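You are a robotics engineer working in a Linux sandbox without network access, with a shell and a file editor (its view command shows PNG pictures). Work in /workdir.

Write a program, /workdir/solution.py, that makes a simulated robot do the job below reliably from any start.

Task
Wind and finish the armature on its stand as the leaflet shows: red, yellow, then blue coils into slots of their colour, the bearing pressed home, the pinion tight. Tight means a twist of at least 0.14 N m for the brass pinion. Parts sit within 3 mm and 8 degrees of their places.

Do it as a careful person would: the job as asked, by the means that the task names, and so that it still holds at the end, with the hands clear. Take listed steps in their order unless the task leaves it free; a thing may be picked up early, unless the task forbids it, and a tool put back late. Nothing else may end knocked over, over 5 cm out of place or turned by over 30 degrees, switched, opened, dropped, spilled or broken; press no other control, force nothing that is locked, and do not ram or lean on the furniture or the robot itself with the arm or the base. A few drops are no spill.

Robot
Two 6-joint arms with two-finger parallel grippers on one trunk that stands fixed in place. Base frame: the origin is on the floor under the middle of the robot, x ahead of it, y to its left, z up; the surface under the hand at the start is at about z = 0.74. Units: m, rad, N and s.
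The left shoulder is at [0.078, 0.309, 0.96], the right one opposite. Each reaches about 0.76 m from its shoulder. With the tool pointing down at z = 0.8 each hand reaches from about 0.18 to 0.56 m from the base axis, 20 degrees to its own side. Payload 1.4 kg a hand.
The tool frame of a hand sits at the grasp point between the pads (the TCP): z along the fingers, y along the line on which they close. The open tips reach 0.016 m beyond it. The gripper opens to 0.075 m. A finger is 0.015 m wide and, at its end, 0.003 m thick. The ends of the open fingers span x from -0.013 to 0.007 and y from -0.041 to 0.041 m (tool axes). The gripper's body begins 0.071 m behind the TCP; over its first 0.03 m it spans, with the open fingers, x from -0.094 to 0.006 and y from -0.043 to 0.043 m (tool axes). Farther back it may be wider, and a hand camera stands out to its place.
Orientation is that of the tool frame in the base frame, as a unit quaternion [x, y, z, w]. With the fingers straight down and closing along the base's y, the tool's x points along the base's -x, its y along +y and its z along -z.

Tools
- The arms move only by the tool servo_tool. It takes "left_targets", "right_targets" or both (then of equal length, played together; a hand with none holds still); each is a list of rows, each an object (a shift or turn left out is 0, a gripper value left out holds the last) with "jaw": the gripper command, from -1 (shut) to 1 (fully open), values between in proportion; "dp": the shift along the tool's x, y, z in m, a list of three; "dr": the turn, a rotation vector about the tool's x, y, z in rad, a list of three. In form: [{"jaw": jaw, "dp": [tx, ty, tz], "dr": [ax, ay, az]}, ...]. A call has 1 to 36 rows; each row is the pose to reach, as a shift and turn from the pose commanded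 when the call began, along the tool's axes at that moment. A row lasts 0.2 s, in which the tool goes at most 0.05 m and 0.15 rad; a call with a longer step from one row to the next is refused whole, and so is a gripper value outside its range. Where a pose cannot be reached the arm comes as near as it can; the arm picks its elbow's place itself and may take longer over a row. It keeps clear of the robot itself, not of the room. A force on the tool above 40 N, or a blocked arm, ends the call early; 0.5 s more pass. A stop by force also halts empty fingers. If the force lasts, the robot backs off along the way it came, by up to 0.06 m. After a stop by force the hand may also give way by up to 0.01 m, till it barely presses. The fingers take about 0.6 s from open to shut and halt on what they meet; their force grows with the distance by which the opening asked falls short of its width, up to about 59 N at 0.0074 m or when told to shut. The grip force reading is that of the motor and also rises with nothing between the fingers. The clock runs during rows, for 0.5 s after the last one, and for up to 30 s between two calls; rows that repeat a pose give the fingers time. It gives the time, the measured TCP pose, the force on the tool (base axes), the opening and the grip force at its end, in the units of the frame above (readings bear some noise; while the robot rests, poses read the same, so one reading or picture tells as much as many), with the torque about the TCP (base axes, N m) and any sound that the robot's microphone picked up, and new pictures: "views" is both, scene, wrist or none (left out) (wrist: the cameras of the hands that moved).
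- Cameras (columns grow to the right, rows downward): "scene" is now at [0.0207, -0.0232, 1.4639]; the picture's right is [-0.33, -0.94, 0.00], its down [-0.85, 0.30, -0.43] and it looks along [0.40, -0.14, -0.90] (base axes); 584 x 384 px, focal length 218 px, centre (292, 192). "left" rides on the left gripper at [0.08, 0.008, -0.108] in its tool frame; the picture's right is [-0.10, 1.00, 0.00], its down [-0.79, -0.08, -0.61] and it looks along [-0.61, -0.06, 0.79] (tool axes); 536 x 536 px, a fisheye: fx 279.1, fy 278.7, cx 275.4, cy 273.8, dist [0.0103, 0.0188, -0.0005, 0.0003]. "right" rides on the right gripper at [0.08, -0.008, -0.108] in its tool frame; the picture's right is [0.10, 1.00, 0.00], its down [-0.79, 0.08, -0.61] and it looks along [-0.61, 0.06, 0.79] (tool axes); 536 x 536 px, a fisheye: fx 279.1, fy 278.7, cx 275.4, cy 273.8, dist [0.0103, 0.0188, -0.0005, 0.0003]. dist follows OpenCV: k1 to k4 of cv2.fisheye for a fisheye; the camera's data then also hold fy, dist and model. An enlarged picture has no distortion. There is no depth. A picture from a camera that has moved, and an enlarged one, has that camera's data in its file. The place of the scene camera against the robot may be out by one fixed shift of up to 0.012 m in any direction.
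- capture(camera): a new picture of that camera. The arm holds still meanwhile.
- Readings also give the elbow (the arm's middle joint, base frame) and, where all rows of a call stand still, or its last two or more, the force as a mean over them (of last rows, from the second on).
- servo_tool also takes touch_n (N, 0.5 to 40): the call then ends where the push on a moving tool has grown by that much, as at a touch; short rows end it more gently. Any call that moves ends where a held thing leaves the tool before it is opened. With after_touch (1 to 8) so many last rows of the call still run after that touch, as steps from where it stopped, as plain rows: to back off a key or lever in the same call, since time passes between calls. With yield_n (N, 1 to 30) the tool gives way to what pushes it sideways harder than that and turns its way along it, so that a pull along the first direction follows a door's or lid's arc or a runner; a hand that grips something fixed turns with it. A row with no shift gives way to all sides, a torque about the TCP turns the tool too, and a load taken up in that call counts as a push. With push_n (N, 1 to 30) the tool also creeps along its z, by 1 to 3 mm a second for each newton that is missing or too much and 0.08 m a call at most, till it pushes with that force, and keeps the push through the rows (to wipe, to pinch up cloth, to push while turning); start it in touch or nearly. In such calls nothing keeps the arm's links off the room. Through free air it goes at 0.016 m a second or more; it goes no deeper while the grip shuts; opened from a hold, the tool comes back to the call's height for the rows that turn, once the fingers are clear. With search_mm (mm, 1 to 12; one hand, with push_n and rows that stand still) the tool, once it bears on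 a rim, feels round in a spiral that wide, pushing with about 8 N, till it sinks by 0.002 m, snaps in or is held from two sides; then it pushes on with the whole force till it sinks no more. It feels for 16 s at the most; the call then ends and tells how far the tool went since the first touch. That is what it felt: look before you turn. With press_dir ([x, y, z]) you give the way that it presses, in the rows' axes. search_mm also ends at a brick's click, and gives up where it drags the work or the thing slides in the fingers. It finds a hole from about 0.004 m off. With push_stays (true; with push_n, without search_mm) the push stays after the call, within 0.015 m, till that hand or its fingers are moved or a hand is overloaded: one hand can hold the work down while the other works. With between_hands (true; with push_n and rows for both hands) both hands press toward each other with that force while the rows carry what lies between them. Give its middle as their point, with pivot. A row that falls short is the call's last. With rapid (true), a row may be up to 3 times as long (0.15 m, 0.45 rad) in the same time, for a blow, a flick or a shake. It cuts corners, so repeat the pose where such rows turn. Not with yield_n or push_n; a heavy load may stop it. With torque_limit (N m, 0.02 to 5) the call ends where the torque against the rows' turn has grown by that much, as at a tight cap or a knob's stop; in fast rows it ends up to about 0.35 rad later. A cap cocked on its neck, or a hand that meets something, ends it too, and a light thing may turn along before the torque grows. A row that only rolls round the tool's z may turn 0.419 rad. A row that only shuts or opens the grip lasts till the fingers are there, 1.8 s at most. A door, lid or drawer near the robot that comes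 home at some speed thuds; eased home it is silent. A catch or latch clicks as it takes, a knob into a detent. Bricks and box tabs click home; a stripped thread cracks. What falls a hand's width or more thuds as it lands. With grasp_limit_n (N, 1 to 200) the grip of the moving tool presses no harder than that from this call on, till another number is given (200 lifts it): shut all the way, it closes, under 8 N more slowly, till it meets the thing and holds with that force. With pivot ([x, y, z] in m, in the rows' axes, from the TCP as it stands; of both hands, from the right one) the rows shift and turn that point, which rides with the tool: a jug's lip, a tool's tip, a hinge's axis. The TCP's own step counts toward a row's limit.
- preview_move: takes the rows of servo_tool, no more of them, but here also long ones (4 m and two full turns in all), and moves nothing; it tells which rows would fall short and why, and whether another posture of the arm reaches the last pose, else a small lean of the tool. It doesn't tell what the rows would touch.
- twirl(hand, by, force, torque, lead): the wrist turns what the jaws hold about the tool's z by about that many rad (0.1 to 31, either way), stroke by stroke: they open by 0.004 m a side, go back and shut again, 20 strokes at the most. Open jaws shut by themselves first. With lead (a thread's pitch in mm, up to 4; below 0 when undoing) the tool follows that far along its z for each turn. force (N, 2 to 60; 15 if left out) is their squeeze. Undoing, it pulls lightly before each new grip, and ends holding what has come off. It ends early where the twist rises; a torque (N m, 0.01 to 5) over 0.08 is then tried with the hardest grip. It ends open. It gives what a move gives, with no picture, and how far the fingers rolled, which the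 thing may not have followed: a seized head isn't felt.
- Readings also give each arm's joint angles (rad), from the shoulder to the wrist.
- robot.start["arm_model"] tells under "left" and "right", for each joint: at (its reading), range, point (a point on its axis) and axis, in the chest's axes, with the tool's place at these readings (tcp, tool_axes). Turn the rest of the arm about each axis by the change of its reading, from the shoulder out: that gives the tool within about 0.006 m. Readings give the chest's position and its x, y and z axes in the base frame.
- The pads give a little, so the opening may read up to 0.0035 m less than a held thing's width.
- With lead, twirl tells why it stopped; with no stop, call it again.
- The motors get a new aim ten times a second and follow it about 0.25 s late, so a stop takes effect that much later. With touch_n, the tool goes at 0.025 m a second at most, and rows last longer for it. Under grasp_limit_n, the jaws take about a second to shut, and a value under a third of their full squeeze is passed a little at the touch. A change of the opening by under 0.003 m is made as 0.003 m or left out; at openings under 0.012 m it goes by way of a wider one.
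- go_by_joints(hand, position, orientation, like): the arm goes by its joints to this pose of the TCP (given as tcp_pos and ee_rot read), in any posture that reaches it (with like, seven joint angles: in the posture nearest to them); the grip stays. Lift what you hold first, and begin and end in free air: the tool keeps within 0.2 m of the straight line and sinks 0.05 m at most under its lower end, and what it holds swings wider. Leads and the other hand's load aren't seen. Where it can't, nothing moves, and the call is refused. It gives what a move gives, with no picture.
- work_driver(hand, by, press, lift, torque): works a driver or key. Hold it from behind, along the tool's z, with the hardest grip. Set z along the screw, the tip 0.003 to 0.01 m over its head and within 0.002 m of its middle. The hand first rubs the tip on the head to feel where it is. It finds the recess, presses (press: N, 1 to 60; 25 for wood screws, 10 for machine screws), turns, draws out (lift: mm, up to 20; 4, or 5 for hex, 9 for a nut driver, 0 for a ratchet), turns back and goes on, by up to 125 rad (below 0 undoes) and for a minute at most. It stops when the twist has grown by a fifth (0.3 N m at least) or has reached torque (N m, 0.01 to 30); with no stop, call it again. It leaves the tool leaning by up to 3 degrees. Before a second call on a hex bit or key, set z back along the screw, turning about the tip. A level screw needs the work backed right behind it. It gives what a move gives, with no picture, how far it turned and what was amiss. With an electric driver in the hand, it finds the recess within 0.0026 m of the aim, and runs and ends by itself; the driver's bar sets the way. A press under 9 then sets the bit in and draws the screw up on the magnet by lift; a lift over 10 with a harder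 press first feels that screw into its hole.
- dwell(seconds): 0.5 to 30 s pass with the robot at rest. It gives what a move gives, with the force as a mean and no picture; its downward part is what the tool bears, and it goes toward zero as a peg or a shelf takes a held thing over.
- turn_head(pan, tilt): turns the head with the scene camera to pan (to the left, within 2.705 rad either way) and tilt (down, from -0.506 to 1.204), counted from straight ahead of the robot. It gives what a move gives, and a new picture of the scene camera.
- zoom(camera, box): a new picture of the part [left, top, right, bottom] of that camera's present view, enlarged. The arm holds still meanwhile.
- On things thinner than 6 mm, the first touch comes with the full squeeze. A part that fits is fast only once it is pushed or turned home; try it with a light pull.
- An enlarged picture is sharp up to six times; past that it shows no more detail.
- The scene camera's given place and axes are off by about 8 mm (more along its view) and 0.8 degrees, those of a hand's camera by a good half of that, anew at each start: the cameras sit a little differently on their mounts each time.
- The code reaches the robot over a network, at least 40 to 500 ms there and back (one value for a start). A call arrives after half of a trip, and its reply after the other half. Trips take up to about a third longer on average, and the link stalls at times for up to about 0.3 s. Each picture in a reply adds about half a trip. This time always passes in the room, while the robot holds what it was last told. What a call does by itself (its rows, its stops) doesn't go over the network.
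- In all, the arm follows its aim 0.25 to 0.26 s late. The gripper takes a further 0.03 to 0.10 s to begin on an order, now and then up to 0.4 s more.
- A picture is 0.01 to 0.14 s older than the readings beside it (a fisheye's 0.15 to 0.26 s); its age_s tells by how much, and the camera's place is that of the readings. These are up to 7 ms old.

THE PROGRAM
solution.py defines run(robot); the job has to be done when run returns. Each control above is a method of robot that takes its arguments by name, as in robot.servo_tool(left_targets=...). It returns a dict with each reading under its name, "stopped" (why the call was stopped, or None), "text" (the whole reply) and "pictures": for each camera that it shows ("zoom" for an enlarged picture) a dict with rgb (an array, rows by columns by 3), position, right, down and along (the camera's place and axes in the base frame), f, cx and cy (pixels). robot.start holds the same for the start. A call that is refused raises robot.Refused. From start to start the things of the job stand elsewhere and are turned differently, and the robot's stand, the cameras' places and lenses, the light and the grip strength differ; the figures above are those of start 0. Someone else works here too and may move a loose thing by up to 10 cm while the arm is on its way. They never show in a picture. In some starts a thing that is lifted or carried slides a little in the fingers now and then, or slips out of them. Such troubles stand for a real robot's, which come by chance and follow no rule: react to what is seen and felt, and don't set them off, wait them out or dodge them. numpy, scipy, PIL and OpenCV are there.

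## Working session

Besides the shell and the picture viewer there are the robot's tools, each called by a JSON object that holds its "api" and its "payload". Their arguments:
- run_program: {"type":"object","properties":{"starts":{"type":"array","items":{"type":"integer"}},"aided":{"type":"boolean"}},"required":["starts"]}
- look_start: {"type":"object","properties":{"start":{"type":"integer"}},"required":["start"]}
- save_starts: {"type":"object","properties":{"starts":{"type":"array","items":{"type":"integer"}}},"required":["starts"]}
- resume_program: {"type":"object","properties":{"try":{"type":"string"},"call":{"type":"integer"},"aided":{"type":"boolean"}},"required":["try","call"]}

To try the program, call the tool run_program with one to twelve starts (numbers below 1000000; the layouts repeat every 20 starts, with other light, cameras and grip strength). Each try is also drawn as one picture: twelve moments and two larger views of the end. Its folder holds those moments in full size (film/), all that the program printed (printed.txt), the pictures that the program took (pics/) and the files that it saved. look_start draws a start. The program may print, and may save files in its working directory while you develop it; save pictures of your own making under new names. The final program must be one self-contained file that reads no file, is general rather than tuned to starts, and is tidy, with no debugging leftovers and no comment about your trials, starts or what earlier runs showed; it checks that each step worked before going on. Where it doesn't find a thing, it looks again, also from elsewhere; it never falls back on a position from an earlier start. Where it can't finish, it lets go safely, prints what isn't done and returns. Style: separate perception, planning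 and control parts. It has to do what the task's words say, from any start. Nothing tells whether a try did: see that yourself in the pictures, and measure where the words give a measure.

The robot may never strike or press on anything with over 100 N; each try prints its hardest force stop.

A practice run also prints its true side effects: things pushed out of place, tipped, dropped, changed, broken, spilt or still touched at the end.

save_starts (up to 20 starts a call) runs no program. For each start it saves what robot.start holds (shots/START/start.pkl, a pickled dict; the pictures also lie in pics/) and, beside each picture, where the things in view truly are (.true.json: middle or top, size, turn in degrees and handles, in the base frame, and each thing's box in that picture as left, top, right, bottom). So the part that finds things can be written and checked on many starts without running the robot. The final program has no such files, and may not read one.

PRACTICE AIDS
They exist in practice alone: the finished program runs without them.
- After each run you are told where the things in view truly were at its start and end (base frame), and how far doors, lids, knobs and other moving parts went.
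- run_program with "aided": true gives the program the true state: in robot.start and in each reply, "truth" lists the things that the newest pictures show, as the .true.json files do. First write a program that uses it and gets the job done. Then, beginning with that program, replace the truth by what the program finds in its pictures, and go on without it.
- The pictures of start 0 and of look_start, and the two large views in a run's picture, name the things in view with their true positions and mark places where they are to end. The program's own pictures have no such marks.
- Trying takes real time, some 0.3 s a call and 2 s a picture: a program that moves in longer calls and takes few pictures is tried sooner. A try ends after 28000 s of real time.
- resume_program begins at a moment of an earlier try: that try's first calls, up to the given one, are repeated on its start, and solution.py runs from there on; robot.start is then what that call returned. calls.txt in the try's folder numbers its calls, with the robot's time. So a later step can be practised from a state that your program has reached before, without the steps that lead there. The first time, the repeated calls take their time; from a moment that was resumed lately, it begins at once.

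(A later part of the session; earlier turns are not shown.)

```bash
cd /workdir && cat src/50_kinematics.py src/55_plan.py src/57_grasps.py
```

```text
# ======================================================================================
# Planning: the arm's kinematics
# ======================================================================================

JOINTS = [0, 1, 3, 4, 5, 6]


class Kinematics:
    """One arm's six joints, from the model that the robot gives at the start."""

    def __init__(self, start, side):
        model, chest = start["arm_model"][side], np.array(start["chest position"])
        self.home = np.array(model["at"])[JOINTS]
        self.low, self.high = np.array(model["range"])[JOINTS].T
        self.points = np.array(model["point"])[JOINTS] + chest
        self.axes = unit(np.array(model["axis"])[JOINTS])
        self.crosses = [np.cross(np.eye(3), axis) for axis in self.axes]
        self.tool = pose(model["tcp"] + chest, Rotation.from_matrix(np.transpose(model["tool_axes"])).as_matrix())

    def corrected(self, errors):
        """The same arm with errors in its six joint readings and in the place of its base."""
        other = copy.copy(self)
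        other.home, other.points, other.tool = self.home - errors[:6], self.points + errors[6:], shifted(self.tool, errors[6:])
        return other

    def chain(self, joints):
        """The tool's pose and its Jacobian."""
        link, axes, points = np.eye(4), [], []
        for axis, cross, point, angle in zip(self.axes, self.crosses, self.points, joints - self.home):
            axes.append(link[:3, :3] @ axis)
            points.append(apply(link, point))
            turn = np.eye(3) + np.sin(angle) * cross + (1 - np.cos(angle)) * cross @ cross
            link = link @ pose(point - turn @ point, turn)
        tool = link @ self.tool
        return tool, np.vstack([np.cross(axes, tool[:3, 3] - np.array(points)).T, np.transpose(axes)])

    def forward(self, joints):
        return self.chain(joints)[0]

    def bearing(self, point):
        """The direction in which the arm reaches out to this point."""
        way = point - self.points[0]
        return np.arctan2(way[1], way[0])

    def solve(self, goal, joints=None):
        """The joint angles for a tool pose, limits aside, or None where the arm is too short."""
        if joints is None:
            bearing = self.bearing(goal[:3, 3])
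            turn = wrap(np.arctan2(-goal[0, 1], goal[1, 1]) - bearing)
            joints = np.array([self.axes[0, 2] * bearing, 0.6, 1.3, 1.0, np.pi / 2, np.sign(self.axes[5, 2]) * turn])
        for _ in range(30):
            tool, jacobian = self.chain(joints)
            error = difference(goal, tool)
            if np.abs(error).max() < 1e-6:
                return joints
            step = np.linalg.solve(jacobian.T @ jacobian + 1e-6 * np.eye(6), jacobian.T @ error)
            joints = joints + step * min(1.0, 0.5 / np.abs(step).max())
        return None

    def margin(self, joints):
        """How far the joints are from their nearest limit; the stretched elbow counts as one."""
        if joints is None:
            return -np.pi
        return min((joints - self.low).min(), (self.high - joints).min(), 0.55 * (joints[2] - 0.3))


def hand_axes(heading, tilt):
    """Fingers down, the camera looking along heading, the tips swung ahead by tilt."""
    return rotation(heading * Z) @ rotation(-tilt * Y) @ np.diag([-1.0, 1.0, -1.0])


# ======================================================================================
# Planning: grasps and routes that keep clear of the things on the bench
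# ======================================================================================

TIP, CORNER = np.array([(1.5, 0, 16), (5.5, 0, 16)]) * MM


def spanned(corners, count):
    """Points along the sides of a closed polygon."""
    corners = np.asarray(corners, float)
    return np.vstack([np.linspace(a, b, count, endpoint=False) for a, b in zip(corners, np.roll(corners, -1, 0))])


def hand_points(opening, mount):
    """Points on the fingers, the gripper's body, the wrist and the camera on its stalk, in the tool's frame."""
    half = opening / MM / 2
    fingers = [spanned([(6, side * y, z), (6, side * (y + thick), z), (back, side * (y + thick), z), (back, side * y, z)], 3)
               for side in (-1, 1) for y, thick, back, z in
               ((half, 3, -5, 16), (half, 5, -15, 5), (half, 8, -28, -10), (half, 14, -42, -27), (half, 22, -62, -45), (half, 30, -94, -62))]
    body = [spanned(rectangle(50, 50, z) - 44 * X, 6) for z in (-71, -105)]
    wrist = rings((36, -135), (36, -170), (42, -210), count=10) - 44.5 * X
    camera = apply(mount, np.vstack([spanned(rectangle(12, 12, z), 2) for z in (-2, -26)]) * MM) / MM
    stalk = [np.linspace(camera.mean(0), (-15, 0, -150), 12) + corner for corner in rectangle(5, 5)[:, ::-1]]
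    return np.vstack([*fingers, *body, wrist, camera, *stalk]) * MM


class Obstacles:
    """Named groups of upright blocks, each a level line with a radius and the height of its top."""

    def __init__(self):
        self.groups = {}

    def post(self, name, middle, *profile):
        self.groups[name] = [np.r_[middle[:2], middle[:2], radius * MM, BENCH + top * MM] for radius, top in profile]

    def walls(self, name, frame, *blocks):
        self.groups[name] = [np.r_[apply(frame, np.r_[a, 0] * MM)[:2], apply(frame, np.r_[b, 0] * MM)[:2], radius * MM, BENCH + top * MM]
                             for a, b, radius, top in blocks]

    def clearance(self, points, but=()):
        blocks = np.array([block for name, group in self.groups.items() if name not in but for block in group])
        way, offset = blocks[:, 2:4] - blocks[:, :2], points[:, None, :2] - blocks[:, :2]
        share = np.clip((offset * way).sum(-1) / ((way ** 2).sum(-1) + 1e-12), 0, 1)
        beside = np.linalg.norm(offset - share[..., None] * way, axis=-1) - blocks[:, 4]
        above = points[:, 2:] - blocks[:, 5]
        return float(np.where((beside > 0) & (above > 0), np.hypot(beside, above), np.maximum(beside, above)).min())


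def hand_at(tip, heading, tilt):
    """The tool's pose with the middle of the fingertips at this point."""
    axes = hand_axes(heading, tilt)
    return pose(tip - axes @ TIP, axes)


def within_reach(kinematics, goal):
    """The joints for this pose or, out of reach, for the pose leant outward by as little as will do."""
    across = np.cross(radial(kinematics.bearing(goal[:3, 3])), Z)
    for lean in np.arange(0, 31, 3) * DEG:
        joints = kinematics.solve(nudged(goal, np.r_[ORIGIN, lean * across]))
        if kinematics.margin(joints) > 2 * DEG:
            return joints
    return None


def nearest_pose(kinematics, goal):
    joints = within_reach(kinematics, goal)
    if joints is None:
        raise Unfinished(f"{goal[:3, 3].round(3)} is out of reach")
    return kinematics.forward(joints)


SEARCH_TILES = [(0.58, -0.2), (0.56, -0.4), (0.4, -0.45), (0.38, -0.25), (0.33, -0.05), (0.58, 0.02), (0.56, 0.25), (0.38, 0.3), (0.4, 0.1)]


def vantage(kinematics, spot):
    """A pose high over the bench from which the hand's camera sees round this spot."""
    bearing = kinematics.bearing(spot)
    return nearest_pose(kinematics, hand_at(spot - 0.1 * radial(bearing) + 0.2 * Z, bearing, 5 * DEG))


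def plan_route(kinematics, joints, goal, points, obstacles):
    """Joint waypoints to a goal that keep these points of the hand and its load clear, over the lowest way."""
    def room(first, second):
        count = int(np.abs(second - first).max() / 0.04) + 2
        return min(obstacles.clearance(apply(kinematics.forward(first + share * (second - first)), points))
                   for share in np.linspace(0, 1, count))

    start, end = kinematics.forward(joints), kinematics.forward(goal)
    wanted = [min(0.02, room(ends, ends) - 0.003) for ends in (joints, goal)]
    if room(joints, goal) > 0.02:
        return [goal]
    for height in np.arange(min(start[2, 3], end[2, 3]), 1.08, 0.015):
        up, down = (within_reach(kinematics, shifted(frame, max(height - frame[2, 3], 0) * Z)) for frame in (start, end))
        if up is None or down is None:
            continue
        if room(up, down) > min(0.02, room(up, up) - 0.002, room(down, down) - 0.002) > 0.008 \
                and room(joints, up) > wanted[0] and room(down, goal) > wanted[1]:
            return [up, down, goal]
    return None


# ======================================================================================
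# Planning: which hand carries a thing, and how it takes hold of it
# ======================================================================================

SEAT, SOCKET_FLOOR, SOCKET_DEPTH = 105.7 * MM, BENCH + 11 * MM, 31 * MM
CORE_END, CORE_WEIGHT = -94.7 * MM * Z, 5.4
CORE_POINTS = rings((30, 0), (30, -26), (7, -60), (7, -94), count=12) * MM
COIL_DEPTH, COIL_ENTRY = 34 * MM, 15 * MM
COIL_WIDTH, COIL_OPENING = 50.4 * MM, 64 * MM
COIL_HOVER = pose((0, 3 * MM, 36 * MM))


def coil_mouths(name):
    """The two poses, in the core's frame, in which a coil of this colour stands on its slots."""
    first = 60 * list(COIL_COLOURS).index(name) - 90
    return [upright(ORIGIN, (first + half) * DEG) @ pose(5.95 * MM * Y) for half in (0, 180)]


def wound_core(name):
    """The core's shape while the coils of this colour go in."""
    return partial(core_shape, heads=COIL_HEIGHTS[name] - COIL_DEPTH / MM)


def rack_mouth(place, bow):
    return shifted(in_rack(place, bow), (RACK_TOP - RACK_FLOOR) * MM * Z)


def coil_points(name):
    top = COIL_HEIGHTS[name]
    return np.array([(x, 0, z) for x in (-25, 25) for z in np.linspace(0, top - 5, 5)] + [(0, 6, top - 7), (0, 6, top)]) * MM


def lifted(frame, *heights):
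    return [shifted(frame, height * Z) for height in heights]


def rating(hand, tools, opening, but=()):
    """How well a hand takes these poses: 0 with room to spare, less near a limit, an obstacle or a stretched elbow."""
    margin, elbow = 20 * DEG, 1.0
    for tool in tools:
        joints = hand.kinematics.solve(tool)
        margin = min(margin, hand.kinematics.margin(joints))
        if margin < 3 * DEG:
            return -np.inf
        elbow = min(elbow, joints[2])
    points = hand_points(opening, hand.mount)
    room = min(hand.obstacles.clearance(apply(tool, points), but) for tool in tools)
    return -0.5 * (20 - margin / DEG) - 1.5 * max(9 - margin / DEG, 0) - 150 * (1 - elbow) ** 2 - 3 * max(8 - room / MM, 0)


def plan_core(hands, core, seat):
    """The hand, its grasp, and the way round that the core goes into the stand."""
    best = (-np.inf,)
    for hand in hands:
        for turn in np.arange(0, 360, 10) * DEG:
            grasp = hand_at(-13 * MM * Z, turn, 15 * DEG)
            for goal in (seat, seat @ upright(ORIGIN, np.pi)):
                cost = sum(wrap(facing(frame @ grasp) - hand.kinematics.bearing(frame[:3, 3])) ** 2 for frame in (core, goal))
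                if -cost > best[0]:
                    score = rating(hand, lifted(core @ grasp, 0, 0.06) + lifted(goal @ grasp, 0, 0.055), hand.OPEN, ("core",)) - cost
                    best = max(best, (score, hand, grasp, inverse(seat) @ goal), key=lambda plan: plan[0])
    if best[0] < -45:
        raise Unfinished("no hand can bring the core to the stand")
    return best[1:]


Carry = namedtuple("Carry", "score hand grasp place into")


def coil_grasp(name, side, tilt):
    """The hand astride a coil, its tips set so far past the legs that these cross the middle of the pads."""
    tip = max(COIL_HEIGHTS[name] - 28, 25) * Z + 5.5 * np.sin(tilt * DEG) * side * Y
    return hand_at(tip * MM, side * np.pi / 2, tilt * DEG)


def plan_coil(hands, bench, place, gone, mouths):
    """For each mouth, the score and the carries that bring a coil there: at once, or by way of free places in the rack."""
    name, bow = bench.coils[place]

    @cache
    def ease(hand, station, side, tilt):
        grasp = coil_grasp(name, side, tilt)
        if isinstance(station, int):
            mouth = bench.places["core"] @ mouths[station]
            return rating(hand, [mouth @ grasp, shifted(mouth @ COIL_HOVER @ grasp, 0.005 * Z)], COIL_OPENING, (*gone, *ARMATURE))
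        if station[1] < 0:
            return ease(hand, (station[0], 1), -side, tilt)
        return rating(hand, lifted(bench.places["rack"] @ in_rack(*station) @ grasp, 0, 0.02, 0.055), COIL_OPENING, (*gone, "rack"))

    def extend(routes, end):
        best = -np.inf, []
        for (start, (score, carries)), hand, side, tilt in product(routes.items(), hands, (1, -1), range(4, 49, 4)):
            score += ease(hand, start, side, tilt) - 8 - 0.2 * abs(tilt - 27) - 0.5 * max(tilt - 34, 0)
            if score > best[0] and score + ease(hand, end, side, tilt) > best[0]:
                score += ease(hand, end, side, tilt)
                best = score, carries + [Carry(score, hand, coil_grasp(name, side, tilt), start[0], end)]
        return best

    routes = first = {(place, bow): (0.0, [])}
    for _ in range(2):
        routes = {end: extend(routes, end) for end in product(bench.free_places() | gone, (1, -1))} | first
    return [extend(routes, k) for k in range(len(mouths))]


def plan_winding(hands, bench, name, mouths):
    """The carries for the coil of this colour that goes first; the last one ends at the index of its mouth."""
    places, options = {place for place, coil in bench.coils.items() if coil[0] == name}, []
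    for place in places:
        later = [plan_coil(hands, bench, other, places, mouths) for other in places - {place}]
        for k, (score, carries) in enumerate(plan_coil(hands, bench, place, {place}, mouths)):
            options.append((score + sum(max(plans[k - 1][0], -100) for plans in later), score, carries))
    _, score, carries = max(options, key=lambda option: option[0])
    if score < -90:
        raise Unfinished(f"no hand can bring a {name} coil to its slots")
    return carries


RING_SEATS = {BAND: 1.2 * MM, COLLAR: 28.5 * MM, FAN: 36 * MM, BEARING: 46.9 * MM, PINION: 55.2 * MM}
RING_GRIPS = {BAND: 4 * MM, COLLAR: 2.8 * MM, FAN: 2.8 * MM, BEARING: 2.8 * MM, PINION: 8 * MM}
ARMATURE = ("core", "coils", *(f"fitted {ring.name}" for ring in RINGS))
TOP, SHOULDER, HEADS = SHAFT_TOP * MM, 47 * MM, 27 * MM
RING_GATES = {BAND: [(HEADS, 1 * MM)], COLLAR: [(TOP, 0.8 * MM), (SHOULDER, 0.5 * MM)],
              FAN: [(TOP, 0.8 * MM), (SHOULDER, 0.5 * MM)], BEARING: [(TOP, 0.45 * MM)], PINION: [(TOP, 0.45 * MM)]}
RING_DROPS = {BAND: 4 * MM, COLLAR: 36 * MM, FAN: 40 * MM, BEARING: 58 * MM, PINION: 62 * MM}
RING_RESTS = {BAND: 3.5 * MM, COLLAR: 30.5 * MM, FAN: 38 * MM, BEARING: 52 * MM, PINION: 62.5 * MM}
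SCREW_TILT, SCREW_OPENING, TIGHT = 10 * DEG, 38 * MM, 0.35


def ring_opening(ring):
    return min(2 * ring.radius + 18 * MM, Arm.OPEN)


def ring_squeeze(ring):
    return 15 if ring is BAND else 35


def ring_points(ring):
    return rings((ring.radius, 0), (ring.radius, ring.height), count=12)


def facing(tool):
    """The heading in which a hand's camera looks."""
    return np.arctan2(-tool[0, 1], tool[1, 1])


def over(core, height, grasp, heading):
    """The tool's pose that holds a ring on the core's axis, at this height."""
    return core @ upright(height * Z, heading - heading_of(core) - facing(grasp)) @ grasp


def best_heading(hand, tip, tilt, opening, heights, but):
    """The score and the heading with which a hand best brings its tips to a point and sees it."""
    best = -np.inf, 0.0
    for turn in sorted(range(-105, 106, 15), key=abs):
        cost, heading = 0.03 * abs(turn), hand.kinematics.bearing(tip) + turn * DEG
        if -cost > best[0]:
            tools = lifted(hand_at(tip, heading, tilt), *heights)
            sight = np.linspace(apply(tools[0], hand.mount[:3, 3]), tip + 0.02 * Z, 12)
            blocked = max(0.012 - hand.obstacles.clearance(sight, but), 0) / MM
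            best = max(best, (rating(hand, tools, opening, but) - cost - blocked, heading))
    return best


def plan_ring(hands, ring, place, core):
    """The hand, its tilt, and its headings on the bench and at the shaft, for fitting a ring."""
    best, grip, opening = (-np.inf,), RING_GRIPS[ring] * Z, ring_opening(ring)
    for tilt in (20, 25, 15, 30, 10, 35, 40):
        for hand in hands:
            cost = 0.3 * abs(tilt - 20)
            if -cost - 1 > best[0]:
                pick = best_heading(hand, place[:3, 3] + grip, tilt * DEG, opening, (0, 0.04), (ring.name,))
                put = best_heading(hand, apply(core, grip), tilt * DEG, opening, (RING_SEATS[ring], 0.09), ARMATURE)
                best = max(best, (pick[0] + put[0] - cost, hand, tilt * DEG, pick[1], put[1]), key=lambda plan: plan[0])
    if best[0] < -45:
        raise Unfinished(f"no hand can bring the {ring.name} to the shaft")
    return best[1:]


def plan_strokes(hands, tip):
    """The hand that turns farthest about the upright through this point, and its first and last heading."""
    best = (0.0,)
    for hand in hands:
        bearing, ends = hand.kinematics.bearing(tip), []
        for way in (1, -1):
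            fits = lambda turn: hand.kinematics.margin(hand.kinematics.solve(hand_at(tip, bearing + way * turn, SCREW_TILT))) > 6 * DEG
            ends.append(bearing + way * max(takewhile(fits, np.arange(0, 91, 10) * DEG), default=0))
        best = max(best, (ends[0] - ends[1], hand, *ends), key=lambda plan: plan[0])
    if best[0] < 30 * DEG:
        raise Unfinished("no hand can turn the pinion")
    return best[1:]
```

```bash
cd /workdir && cat src/60_arm.py src/65_hand.py
```

```text
# ======================================================================================
# Control: one arm with soft, sticky joints
# ======================================================================================

class Unfinished(Exception):
    """A step that could not be done."""


class Mishap(Unfinished):
    """Something went amiss that a fresh look and a new try may put right."""


def eased(rows):
    """The parts of a way that are done after each row, where it takes so many rows at full pace."""
    count = max(1, int(np.ceil(1.5 * rows)))
    even = np.arange(1, count + 1) / count
    return even - 0.7 * np.sin(2 * np.pi * even) / (2 * np.pi)


class Arm:
    """Moves one arm by its joints, leading each by as much as its friction holds it back."""

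    OPEN = 75 * MM
    STEP, TURN, ROWS, JERK = 0.045, 0.135, 36, 0.013
    SAG = np.array([-2, -3.2, -5.5, -0.7, -0.5, -0.5]) * 1e-3
    FRICTION = np.array([10.5, 33, 19.5, 27.5, 19, 17.5]) * 1e-3
    FRICTION_BY_REACH = np.array([0, 55, 0, 0, 0, 0]) * 1e-3
    PRELOAD = np.array([4, 0, 0, 0, 7, 7]) * 1e-3
    STIFFNESS = np.array([80.0, 80, 80, 10, 10, 10])
    READING_ERRORS = np.array([15, 15, 15, 60, 60, 60, 12, 12, 8]) * 1e-3
    SIGHTING_ERRORS = spread(3, 0.4, 0.7)

    def __init__(self, robot, side):
        self.robot, self.side = robot, side
        self.as_read = self.kinematics = Kinematics(robot.start, side)
        self.errors, self.doubt = np.zeros(9), np.diag(self.READING_ERRORS ** 2)
        self.aim, self.weight = self.as_read.home.copy(), 0.0
        self.leads = {sign: self.SAG + sign * self.FRICTION for sign in (-1, 1)}
        self.note(robot.start)

    def note(self, reply):
        """Takes in the readings of a reply; the joint angles are refined by the finer pose reading."""
        read = lambda name: np.array(reply[f"{self.side}_{name}"], float)
        coarse = read("joint angles")[JOINTS]
        tool, jacobian = self.as_read.chain(coarse)
        miss = difference(pose(read("tcp_pos"), Rotation.from_quat(read("ee_rot")).as_matrix()), tool)
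        weights = np.repeat([3.0, 0.5], 3)
        self.joints = coarse + np.linalg.lstsq(np.vstack([jacobian * weights[:, None], np.eye(6)]),
                                               np.r_[miss * weights, np.zeros(6)], rcond=None)[0]
        self.tool = self.kinematics.forward(self.joints)
        self.force, self.width, self.reply = read("force"), float(read("width")), reply

    def calibrate(self, seen, known):
        """Learns the errors of the readings from a landmark; returns where it is seen with them removed."""
        in_hand = inverse(self.tool) @ seen
        slope = np.hstack([self.kinematics.chain(self.joints)[1], np.eye(6, 3)])
        gain = self.doubt @ slope.T @ np.linalg.inv(slope @ self.doubt @ slope.T + np.diag(self.SIGHTING_ERRORS ** 2))
        self.errors = self.errors + gain @ difference(known @ inverse(in_hand), self.tool)
        self.doubt = self.doubt - gain @ slope @ self.doubt
        self.kinematics = self.as_read.corrected(self.errors)
        self.tool = self.kinematics.forward(self.joints)
        return self.tool @ in_hand

    def send(self, aims, opening=None, **options):
        """Plays these joint aims, a row each; a step too long for one row is split."""
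        aims = np.clip(aims, self.kinematics.low + 0.004, self.kinematics.high - 0.004)
        rows, last = [], self.aim
        for aim in aims:
            step = difference(self.as_read.forward(aim), self.as_read.forward(last))
            count = int(max(norm(step[:3]) / self.STEP, norm(step[3:]) / self.TURN)) + 1
            rows += [last + (aim - last) * (k + 1) / count for k in range(count)]
            last = aim
        jaw = {} if opening is None else {"jaw": float(np.clip(2 * opening / self.OPEN - 1, -1, 1))}
        for first in range(0, len(rows), self.ROWS):
            part = rows[first:first + self.ROWS]
            back = inverse(self.as_read.forward(self.aim))
            steps = [back @ self.as_read.forward(aim) for aim in part]
            targets = [{"dp": step[:3, 3].tolist(), "dr": rotation_vector(step[:3, :3]).tolist(), **jaw} for step in steps]
            self.note(self.robot.servo_tool(**{f"{self.side}_targets": targets}, **options))
            self.aim = self.joints.copy() if "the measured one" in self.reply["text"] else part[-1]
            if self.reply["stopped"]:
                return False
        return True

    def aim_for(self, joints, ways=0):
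        """The aim that draws each joint its way (1 or -1), or leaves it to friction with room to either side (0)."""
        rise = self.kinematics.chain(joints)[1][2]
        friction = (self.leads[1] - self.leads[-1]) / 2 + self.FRICTION_BY_REACH * (rise[3] - rise[1] - 0.44)
        middle = joints + self.weight * rise / self.STIFFNESS + (self.leads[1] + self.leads[-1]) / 2
        return middle + np.where(ways, ways * friction, self.PRELOAD)

    def led(self, path):
        """The aims that draw the joints along this path, which begins where they are."""
        aims, ways = [], np.zeros(6)
        for before, after in zip(path, path[1:]):
            moving = (np.abs(after - before) > 2e-4) & (np.abs(path - path[0]).max(0) > 1.5e-3)
            ways = np.where(moving, np.sign(after - before), ways)
            if not aims:
                aims.append(0.15 * self.aim_for(before) + 0.85 * self.aim_for(before, ways))
            aims.append(self.aim_for(after, ways))
        return aims

    def follow(self, path, opening=None, learn=0.0):
        """Runs along a joint path and comes to rest at its end; learns this share of what the joints fall short."""
        path = np.array([self.joints, *path])
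        aims = self.led(path)
        if not self.send(aims + [aims[-1], self.aim_for(path[-1])], opening):
            raise Mishap(self.reply["stopped"])
        way, miss = path[-1] - path[-2], np.clip(path[-1] - self.joints, -0.01, 0.01)
        for sign in (-1, 1):
            self.leads[sign] += learn * miss * ((sign * way > 2e-4) & (sign * (path[-1] - path[0]) > 0.002))

    def joints_for(self, goal, joints=None):
        joints = self.kinematics.solve(goal, joints)
        if self.kinematics.margin(joints) < 0:
            raise Mishap(f"the {self.side} arm cannot reach {goal[:3, 3].round(3)}")
        return joints

    def legs(self, route, pace):
        """The joint path by way of these waypoints, eased at each."""
        path, last = [], self.joints
        for joints in route:
            step = difference(self.kinematics.forward(joints), self.kinematics.forward(last))
            length = max(norm(step[:3]), norm(step[3:]) / 3, np.abs(joints - last).max() / 3)
            if length > 1e-3 or joints is route[-1]:
                path += list(last + eased(length / pace)[:, None] * (joints - last))
                last = joints
        return path

    def travel(self, route, opening=None):
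        """Goes through free air; the way down from the last waypoint is slower, so that the arm does not swing."""
        if len(route) > 1:
            self.follow(self.legs(route[:-1], 0.035), opening)
        self.follow(self.legs(route[-1:], 0.018 if len(route) > 1 else 0.035), opening, 0.3)

    def line(self, goal, pace):
        step, joints, path = difference(goal, self.tool), self.joints, []
        swing = np.abs(self.joints_for(goal) - joints)[:4].max()
        for share in eased(max(norm(step[:3]), norm(step[3:]) / 3, swing / 3.5) / pace):
            joints = self.joints_for(nudged(self.tool, share * step), joints)
            path.append(joints)
        return path

    def slide(self, goal, opening=None, pace=0.008, learn=0.5):
        """Goes to a pose along a straight line."""
        self.follow(self.line(goal, pace), opening, learn)

    def dipped(self, point, depth):
        """The joints once the shoulder alone has lowered this point of the tool; that way it cannot stray."""
        shoulder = self.kinematics.chain(self.joints)[1][:, 1]
        rise = shoulder[2] + np.cross(shoulder[3:], point - self.tool[:3, 3])[2]
        return self.joints - depth / rise * np.eye(6)[1]

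    def dip(self, point, depth, learn=0.0):
        step = self.dipped(point, depth) - self.joints
        self.follow(self.joints + eased(abs(depth) / 0.004)[:, None] * step, learn=learn)

    def push(self, force):
        """Bears down on what the tool touches, through the shoulder; tells whether something snapped home."""
        aims = []
        for share in (0.15, 0.3, 0.45, 0.6, 0.75, 0.9, 1, 1, 1, 1, 0.75, 0.5, 0.25, 0):
            self.weight = -share * force
            aims.append(self.aim_for(self.joints, np.eye(6)[1]))
        self.send(aims)
        snapped = "snap" in str(self.reply.get("heard"))
        self.send([self.aim_for(self.joints)] * 2)
        return snapped

    def settle(self, goal, slack):
        """Slides to a pose and makes sure of its height."""
        self.slide(goal)
        for _ in range(3):
            if abs(self.tool[2, 3] - goal[2, 3]) > slack:
                self.dip(self.tool[:3, 3], self.tool[2, 3] - goal[2, 3], 0.8)

    def trim(self, point, shift, tolerance, turn=0.0):
        """Shifts a point of the tool sideways, and turns it about the upright, by the wrist's joints alone.

        A joint at rest breaks loose with a jerk, so for a small step it goes past its goal and comes back.
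        """
        carried, goal, start = apply(inverse(self.tool), point), point + shift, self.tool
        for _ in range(8):
            point, jacobian = apply(self.tool, carried), self.kinematics.chain(self.joints)[1][:, 3:]
            slope = np.vstack([(jacobian[:3] + np.cross(jacobian[3:].T, point - self.tool[:3, 3]).T)[:2], jacobian[5]])
            miss, step = np.r_[(goal - point)[:2], turn - difference(self.tool, start)[5]], np.zeros(6)
            count = 3 if abs(miss[2]) > 0.8 * DEG else 2
            step[3:3 + count] = np.linalg.solve(slope[:count, :count], miss[:count])
            step[3:5] *= np.abs(step[3:5]) * np.linalg.norm(slope[:2, :2], axis=0) > 0.65 * tolerance
            if not step.any() or abs(goal[2] - point[2]) > 5 * MM or norm(miss[:2]) > norm(shift[:2]) + 3 * MM:
                return
            past = self.joints + step + np.sign(step) * (np.abs(step) < self.JERK) * self.JERK
            self.follow([past, past, self.joints + step], learn=0.2)

    def swung(self, point, turns):
        """The path that turns the hand about the upright through a point while shoulder and elbow stand still."""
        free, weights = [0, 3, 4, 5], np.array([1, 1, 0.2, 0.03, 0.03, 0.3])
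        path, joints = [], self.joints.copy()
        for turn in turns:
            goal = upright(point, turn) @ pose(-point) @ self.tool
            for _ in range(3):
                tool, jacobian = self.kinematics.chain(joints)
                joints[free] += np.linalg.lstsq(jacobian[:, free] * weights[:, None], difference(goal, tool) * weights, rcond=None)[0]
            path.append(joints.copy())
        return path

    def swing(self, point, turn):
        self.follow(self.swung(point, turn * eased(abs(turn) / 0.125)))

    def twist(self, point, turn, torque):
        """Turns what the fingers hold, step by step, till it resists with this torque; tells whether it did."""
        way, resisted = int(np.sign(turn * self.kinematics.chain(self.joints)[1][5, 5])), 0.0
        for aim in self.led(np.array([self.joints, *self.swung(point, np.arange(0, turn, np.sign(turn) * 0.05)[1:])])):
            if resisted < torque and self.send([aim]):
                resisted = way * (self.aim - self.joints - self.leads[way])[5] * self.STIFFNESS[5]
                log("    twist %.2f" % resisted, "%.1f" % (self.joints[5] / DEG), "w %.1f" % (self.width / MM))  #dev
        self.send([self.aim_for(self.joints)] * 2)
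        return resisted >= torque

    def set_jaw(self, opening, rows=1, **options):
        self.send([self.aim] * rows, opening, **options)


# ======================================================================================
# Control: cameras, and an arm that sees what it does
# ======================================================================================

class Camera:
    def __init__(self, robot, name, picture):
        self.robot, self.name = robot, name
        self.lens, self.white = View(picture), bench_white(picture)

    def look(self, point, radius):
        """An enlarged picture that shows this much round a point."""
        half = radius * self.lens.pixels_per_metre(point) * self.lens.size / self.lens.size.min()
        half = np.clip(half, self.lens.size / 12, 0.45 * self.lens.size)
        middle = np.clip(self.lens.project(point), half, self.lens.size - half)
        box = np.rint(np.r_[middle - half, middle + half]).astype(int).tolist()
        view = View(self.robot.zoom(camera=self.name, box=box)["pictures"]["zoom"], self.white)
        view.pose = self.lens.pose
        return view


class Hand(Arm):
    """An arm with its camera, which keeps clear of the obstacles."""

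    def __init__(self, robot, side, obstacles):
        super().__init__(robot, side)
        self.camera = Camera(robot, side, robot.start["pictures"][side])
        self.mount = inverse(self.tool) @ self.camera.lens.pose
        self.obstacles, self.parked, self.fingers_seen = obstacles, False, False
        self.grasp, self.load, self.put_back, self.gripped = None, np.zeros((0, 3)), None, 0.0

    def look(self, point, radius):
        self.camera.lens.pose = self.tool @ self.mount
        return self.camera.look(point, radius)

    def find_fingers(self):
        """Learns how the camera truly sits from where it sees the fingers."""
        view, shape = self.look(self.tool[:3, 3], 0.058), partial(fingers_shape, self.width)
        sight = unit(self.tool[:3, 3] - view.eye)
        starts = [slide_onto(view, shape, shifted(self.tool, depth * sight), 0.016)[0] for depth in (-0.008, 0, 0.008)]
        fit = max((fit_shape([view], shape, self.tool, spread(8, 0.6, 0.6), 4 * MM, start) for start in starts), key=lambda fit: fit.share)
        if fit.share > 0.6:
            self.mount, self.fingers_seen = inverse(fit.pose) @ view.pose, True

    def go(self, goal, opening=None):
        """Goes to a pose over whatever stands in the way."""
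        points, self.parked = hand_points(max(self.width, opening or 0), self.mount), False
        if self.grasp is not None:
            points = np.vstack([points, apply(inverse(self.grasp), self.load)])
        route = plan_route(self.kinematics, self.joints, self.joints_for(goal), points, self.obstacles)
        if route is None:
            raise Unfinished(f"the {self.side} hand has no free way to {goal[:3, 3].round(3)}")
        self.travel(route, opening)

    def park(self):
        out = 1 if self.side == "left" else -1
        if not self.parked:
            self.go(pose((0.22, out * 0.5, 1.0), hand_axes(out * 45 * DEG, 10 * DEG)), self.OPEN)
        self.parked = True

    @property
    def held(self):
        """The pose of the thing in the fingers."""
        return self.tool @ inverse(self.grasp)

    def rise(self, height):
        """Goes straight up or, at the end of its reach, swings up by the shoulder."""
        goal = shifted(self.tool, height * Z)
        if self.kinematics.margin(self.kinematics.solve(goal)) > 2 * DEG:
            self.slide(goal, learn=0)
        else:
            self.dip(self.tool[:3, 3], -height)

    def line_up(self, sight, point, tolerance, slack=3 * MM):
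        """Looks and corrects till a point of the tool is where the goal that sight() gives would put it."""
        for attempt in range(8):
            goal = sight()
            miss, turn = apply(goal, point()) - apply(self.tool, point()), difference(goal, self.tool)[3:]
            if abs(miss[2]) > slack or norm(miss[:2]) > 4 * MM or norm(turn) > 2.5 * DEG:
                self.slide(goal)
            elif max(norm(miss[:2]) / tolerance, abs(turn[2]) / (1.5 * DEG)) > max(1, attempt / 4):
                self.trim(apply(self.tool, point()), miss, tolerance, turn[2])
            else:
                return
        raise Mishap(f"the {self.side} hand does not come to rest where it should")

    def insert(self, name, sight, end, hover, depth, tolerance):
        """Lowers the held thing's end, a point in its own frame, from its hover over a hole this deep into it.

        sight(hidden) gives the tool's pose for that end at the hole's mouth, while so much of the thing is hidden.
        """
        def above(height):
            nonlocal mouth
            mouth = sight(0.0)
            return shifted(mouth, height * Z)

        mouth, point = shifted(self.tool, -hover * Z), lambda: apply(inverse(self.grasp), end)
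        for _ in range(4):
            with suppress(Mishap):
                for _ in range(3):
                    goal = above(hover)
                    if norm((apply(goal, point()) - apply(self.tool, point()))[:2]) < 6 * MM:
                        break
                    self.slide(goal)
                self.slide(shifted(mouth, 0.02 * Z))
                self.line_up(partial(above, 6 * MM), point, tolerance)
                self.slide(shifted(mouth, -depth * Z), learn=0)
                if (sight(depth) - self.tool)[2, 3] > 0.55 * depth:
                    return
            if not self.holds():
                raise Mishap(f"the {name} has left the fingers")
            self.rise(max(mouth[2, 3] + hover - self.tool[2, 3], 5 * MM))
        raise Mishap(f"the {name} does not go in")

    def grip(self, name, width, force):
        """Shuts the fingers on a thing of this width."""
        self.set_jaw(width - 10 * MM, 3, grasp_limit_n=force)
        if not -4.5 * MM < self.width - width < 2.5 * MM:
            raise Mishap(f"the {name} is not between the fingers")
        self.gripped = self.width

    def holds(self):
        self.set_jaw(None, 2)
        return abs(self.width - self.gripped) < 3.5 * MM

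    def lift(self, grasp, load, height, weight=0.0, put_back=None):
        """Takes up what the fingers have gripped; load is its outline, as points in its own frame."""
        self.grasp, self.load, self.weight = grasp, load, weight
        self.put_back = put_back or partial(self.set_down, self.held)
        self.rise(height)

    def set_down(self, place):
        """Brings the held thing to this pose by the readings alone."""
        self.go(shifted(place @ self.grasp, 0.04 * Z))
        self.slide(place @ self.grasp, learn=0)

    def release(self, opening):
        if self.weight:
            self.weight = 0.0
            self.send([self.aim_for(self.joints)] * 2)
        self.set_jaw(min(opening, self.OPEN), 3)
        self.grasp = self.put_back = None

    def withdraw(self):
        """Puts back where it came from what is still carried, lets go and parks."""
        if self.parked:
            return
        if self.holds() and self.put_back:
            with suppress(Unfinished):
                self.rise(0.03)
                self.put_back()
        if self.width < self.gripped - 3.5 * MM:
            self.weight = 0.0
        self.release(self.width + 14 * MM)
        with suppress(Unfinished):
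            self.rise(0.03)
        self.park()
```

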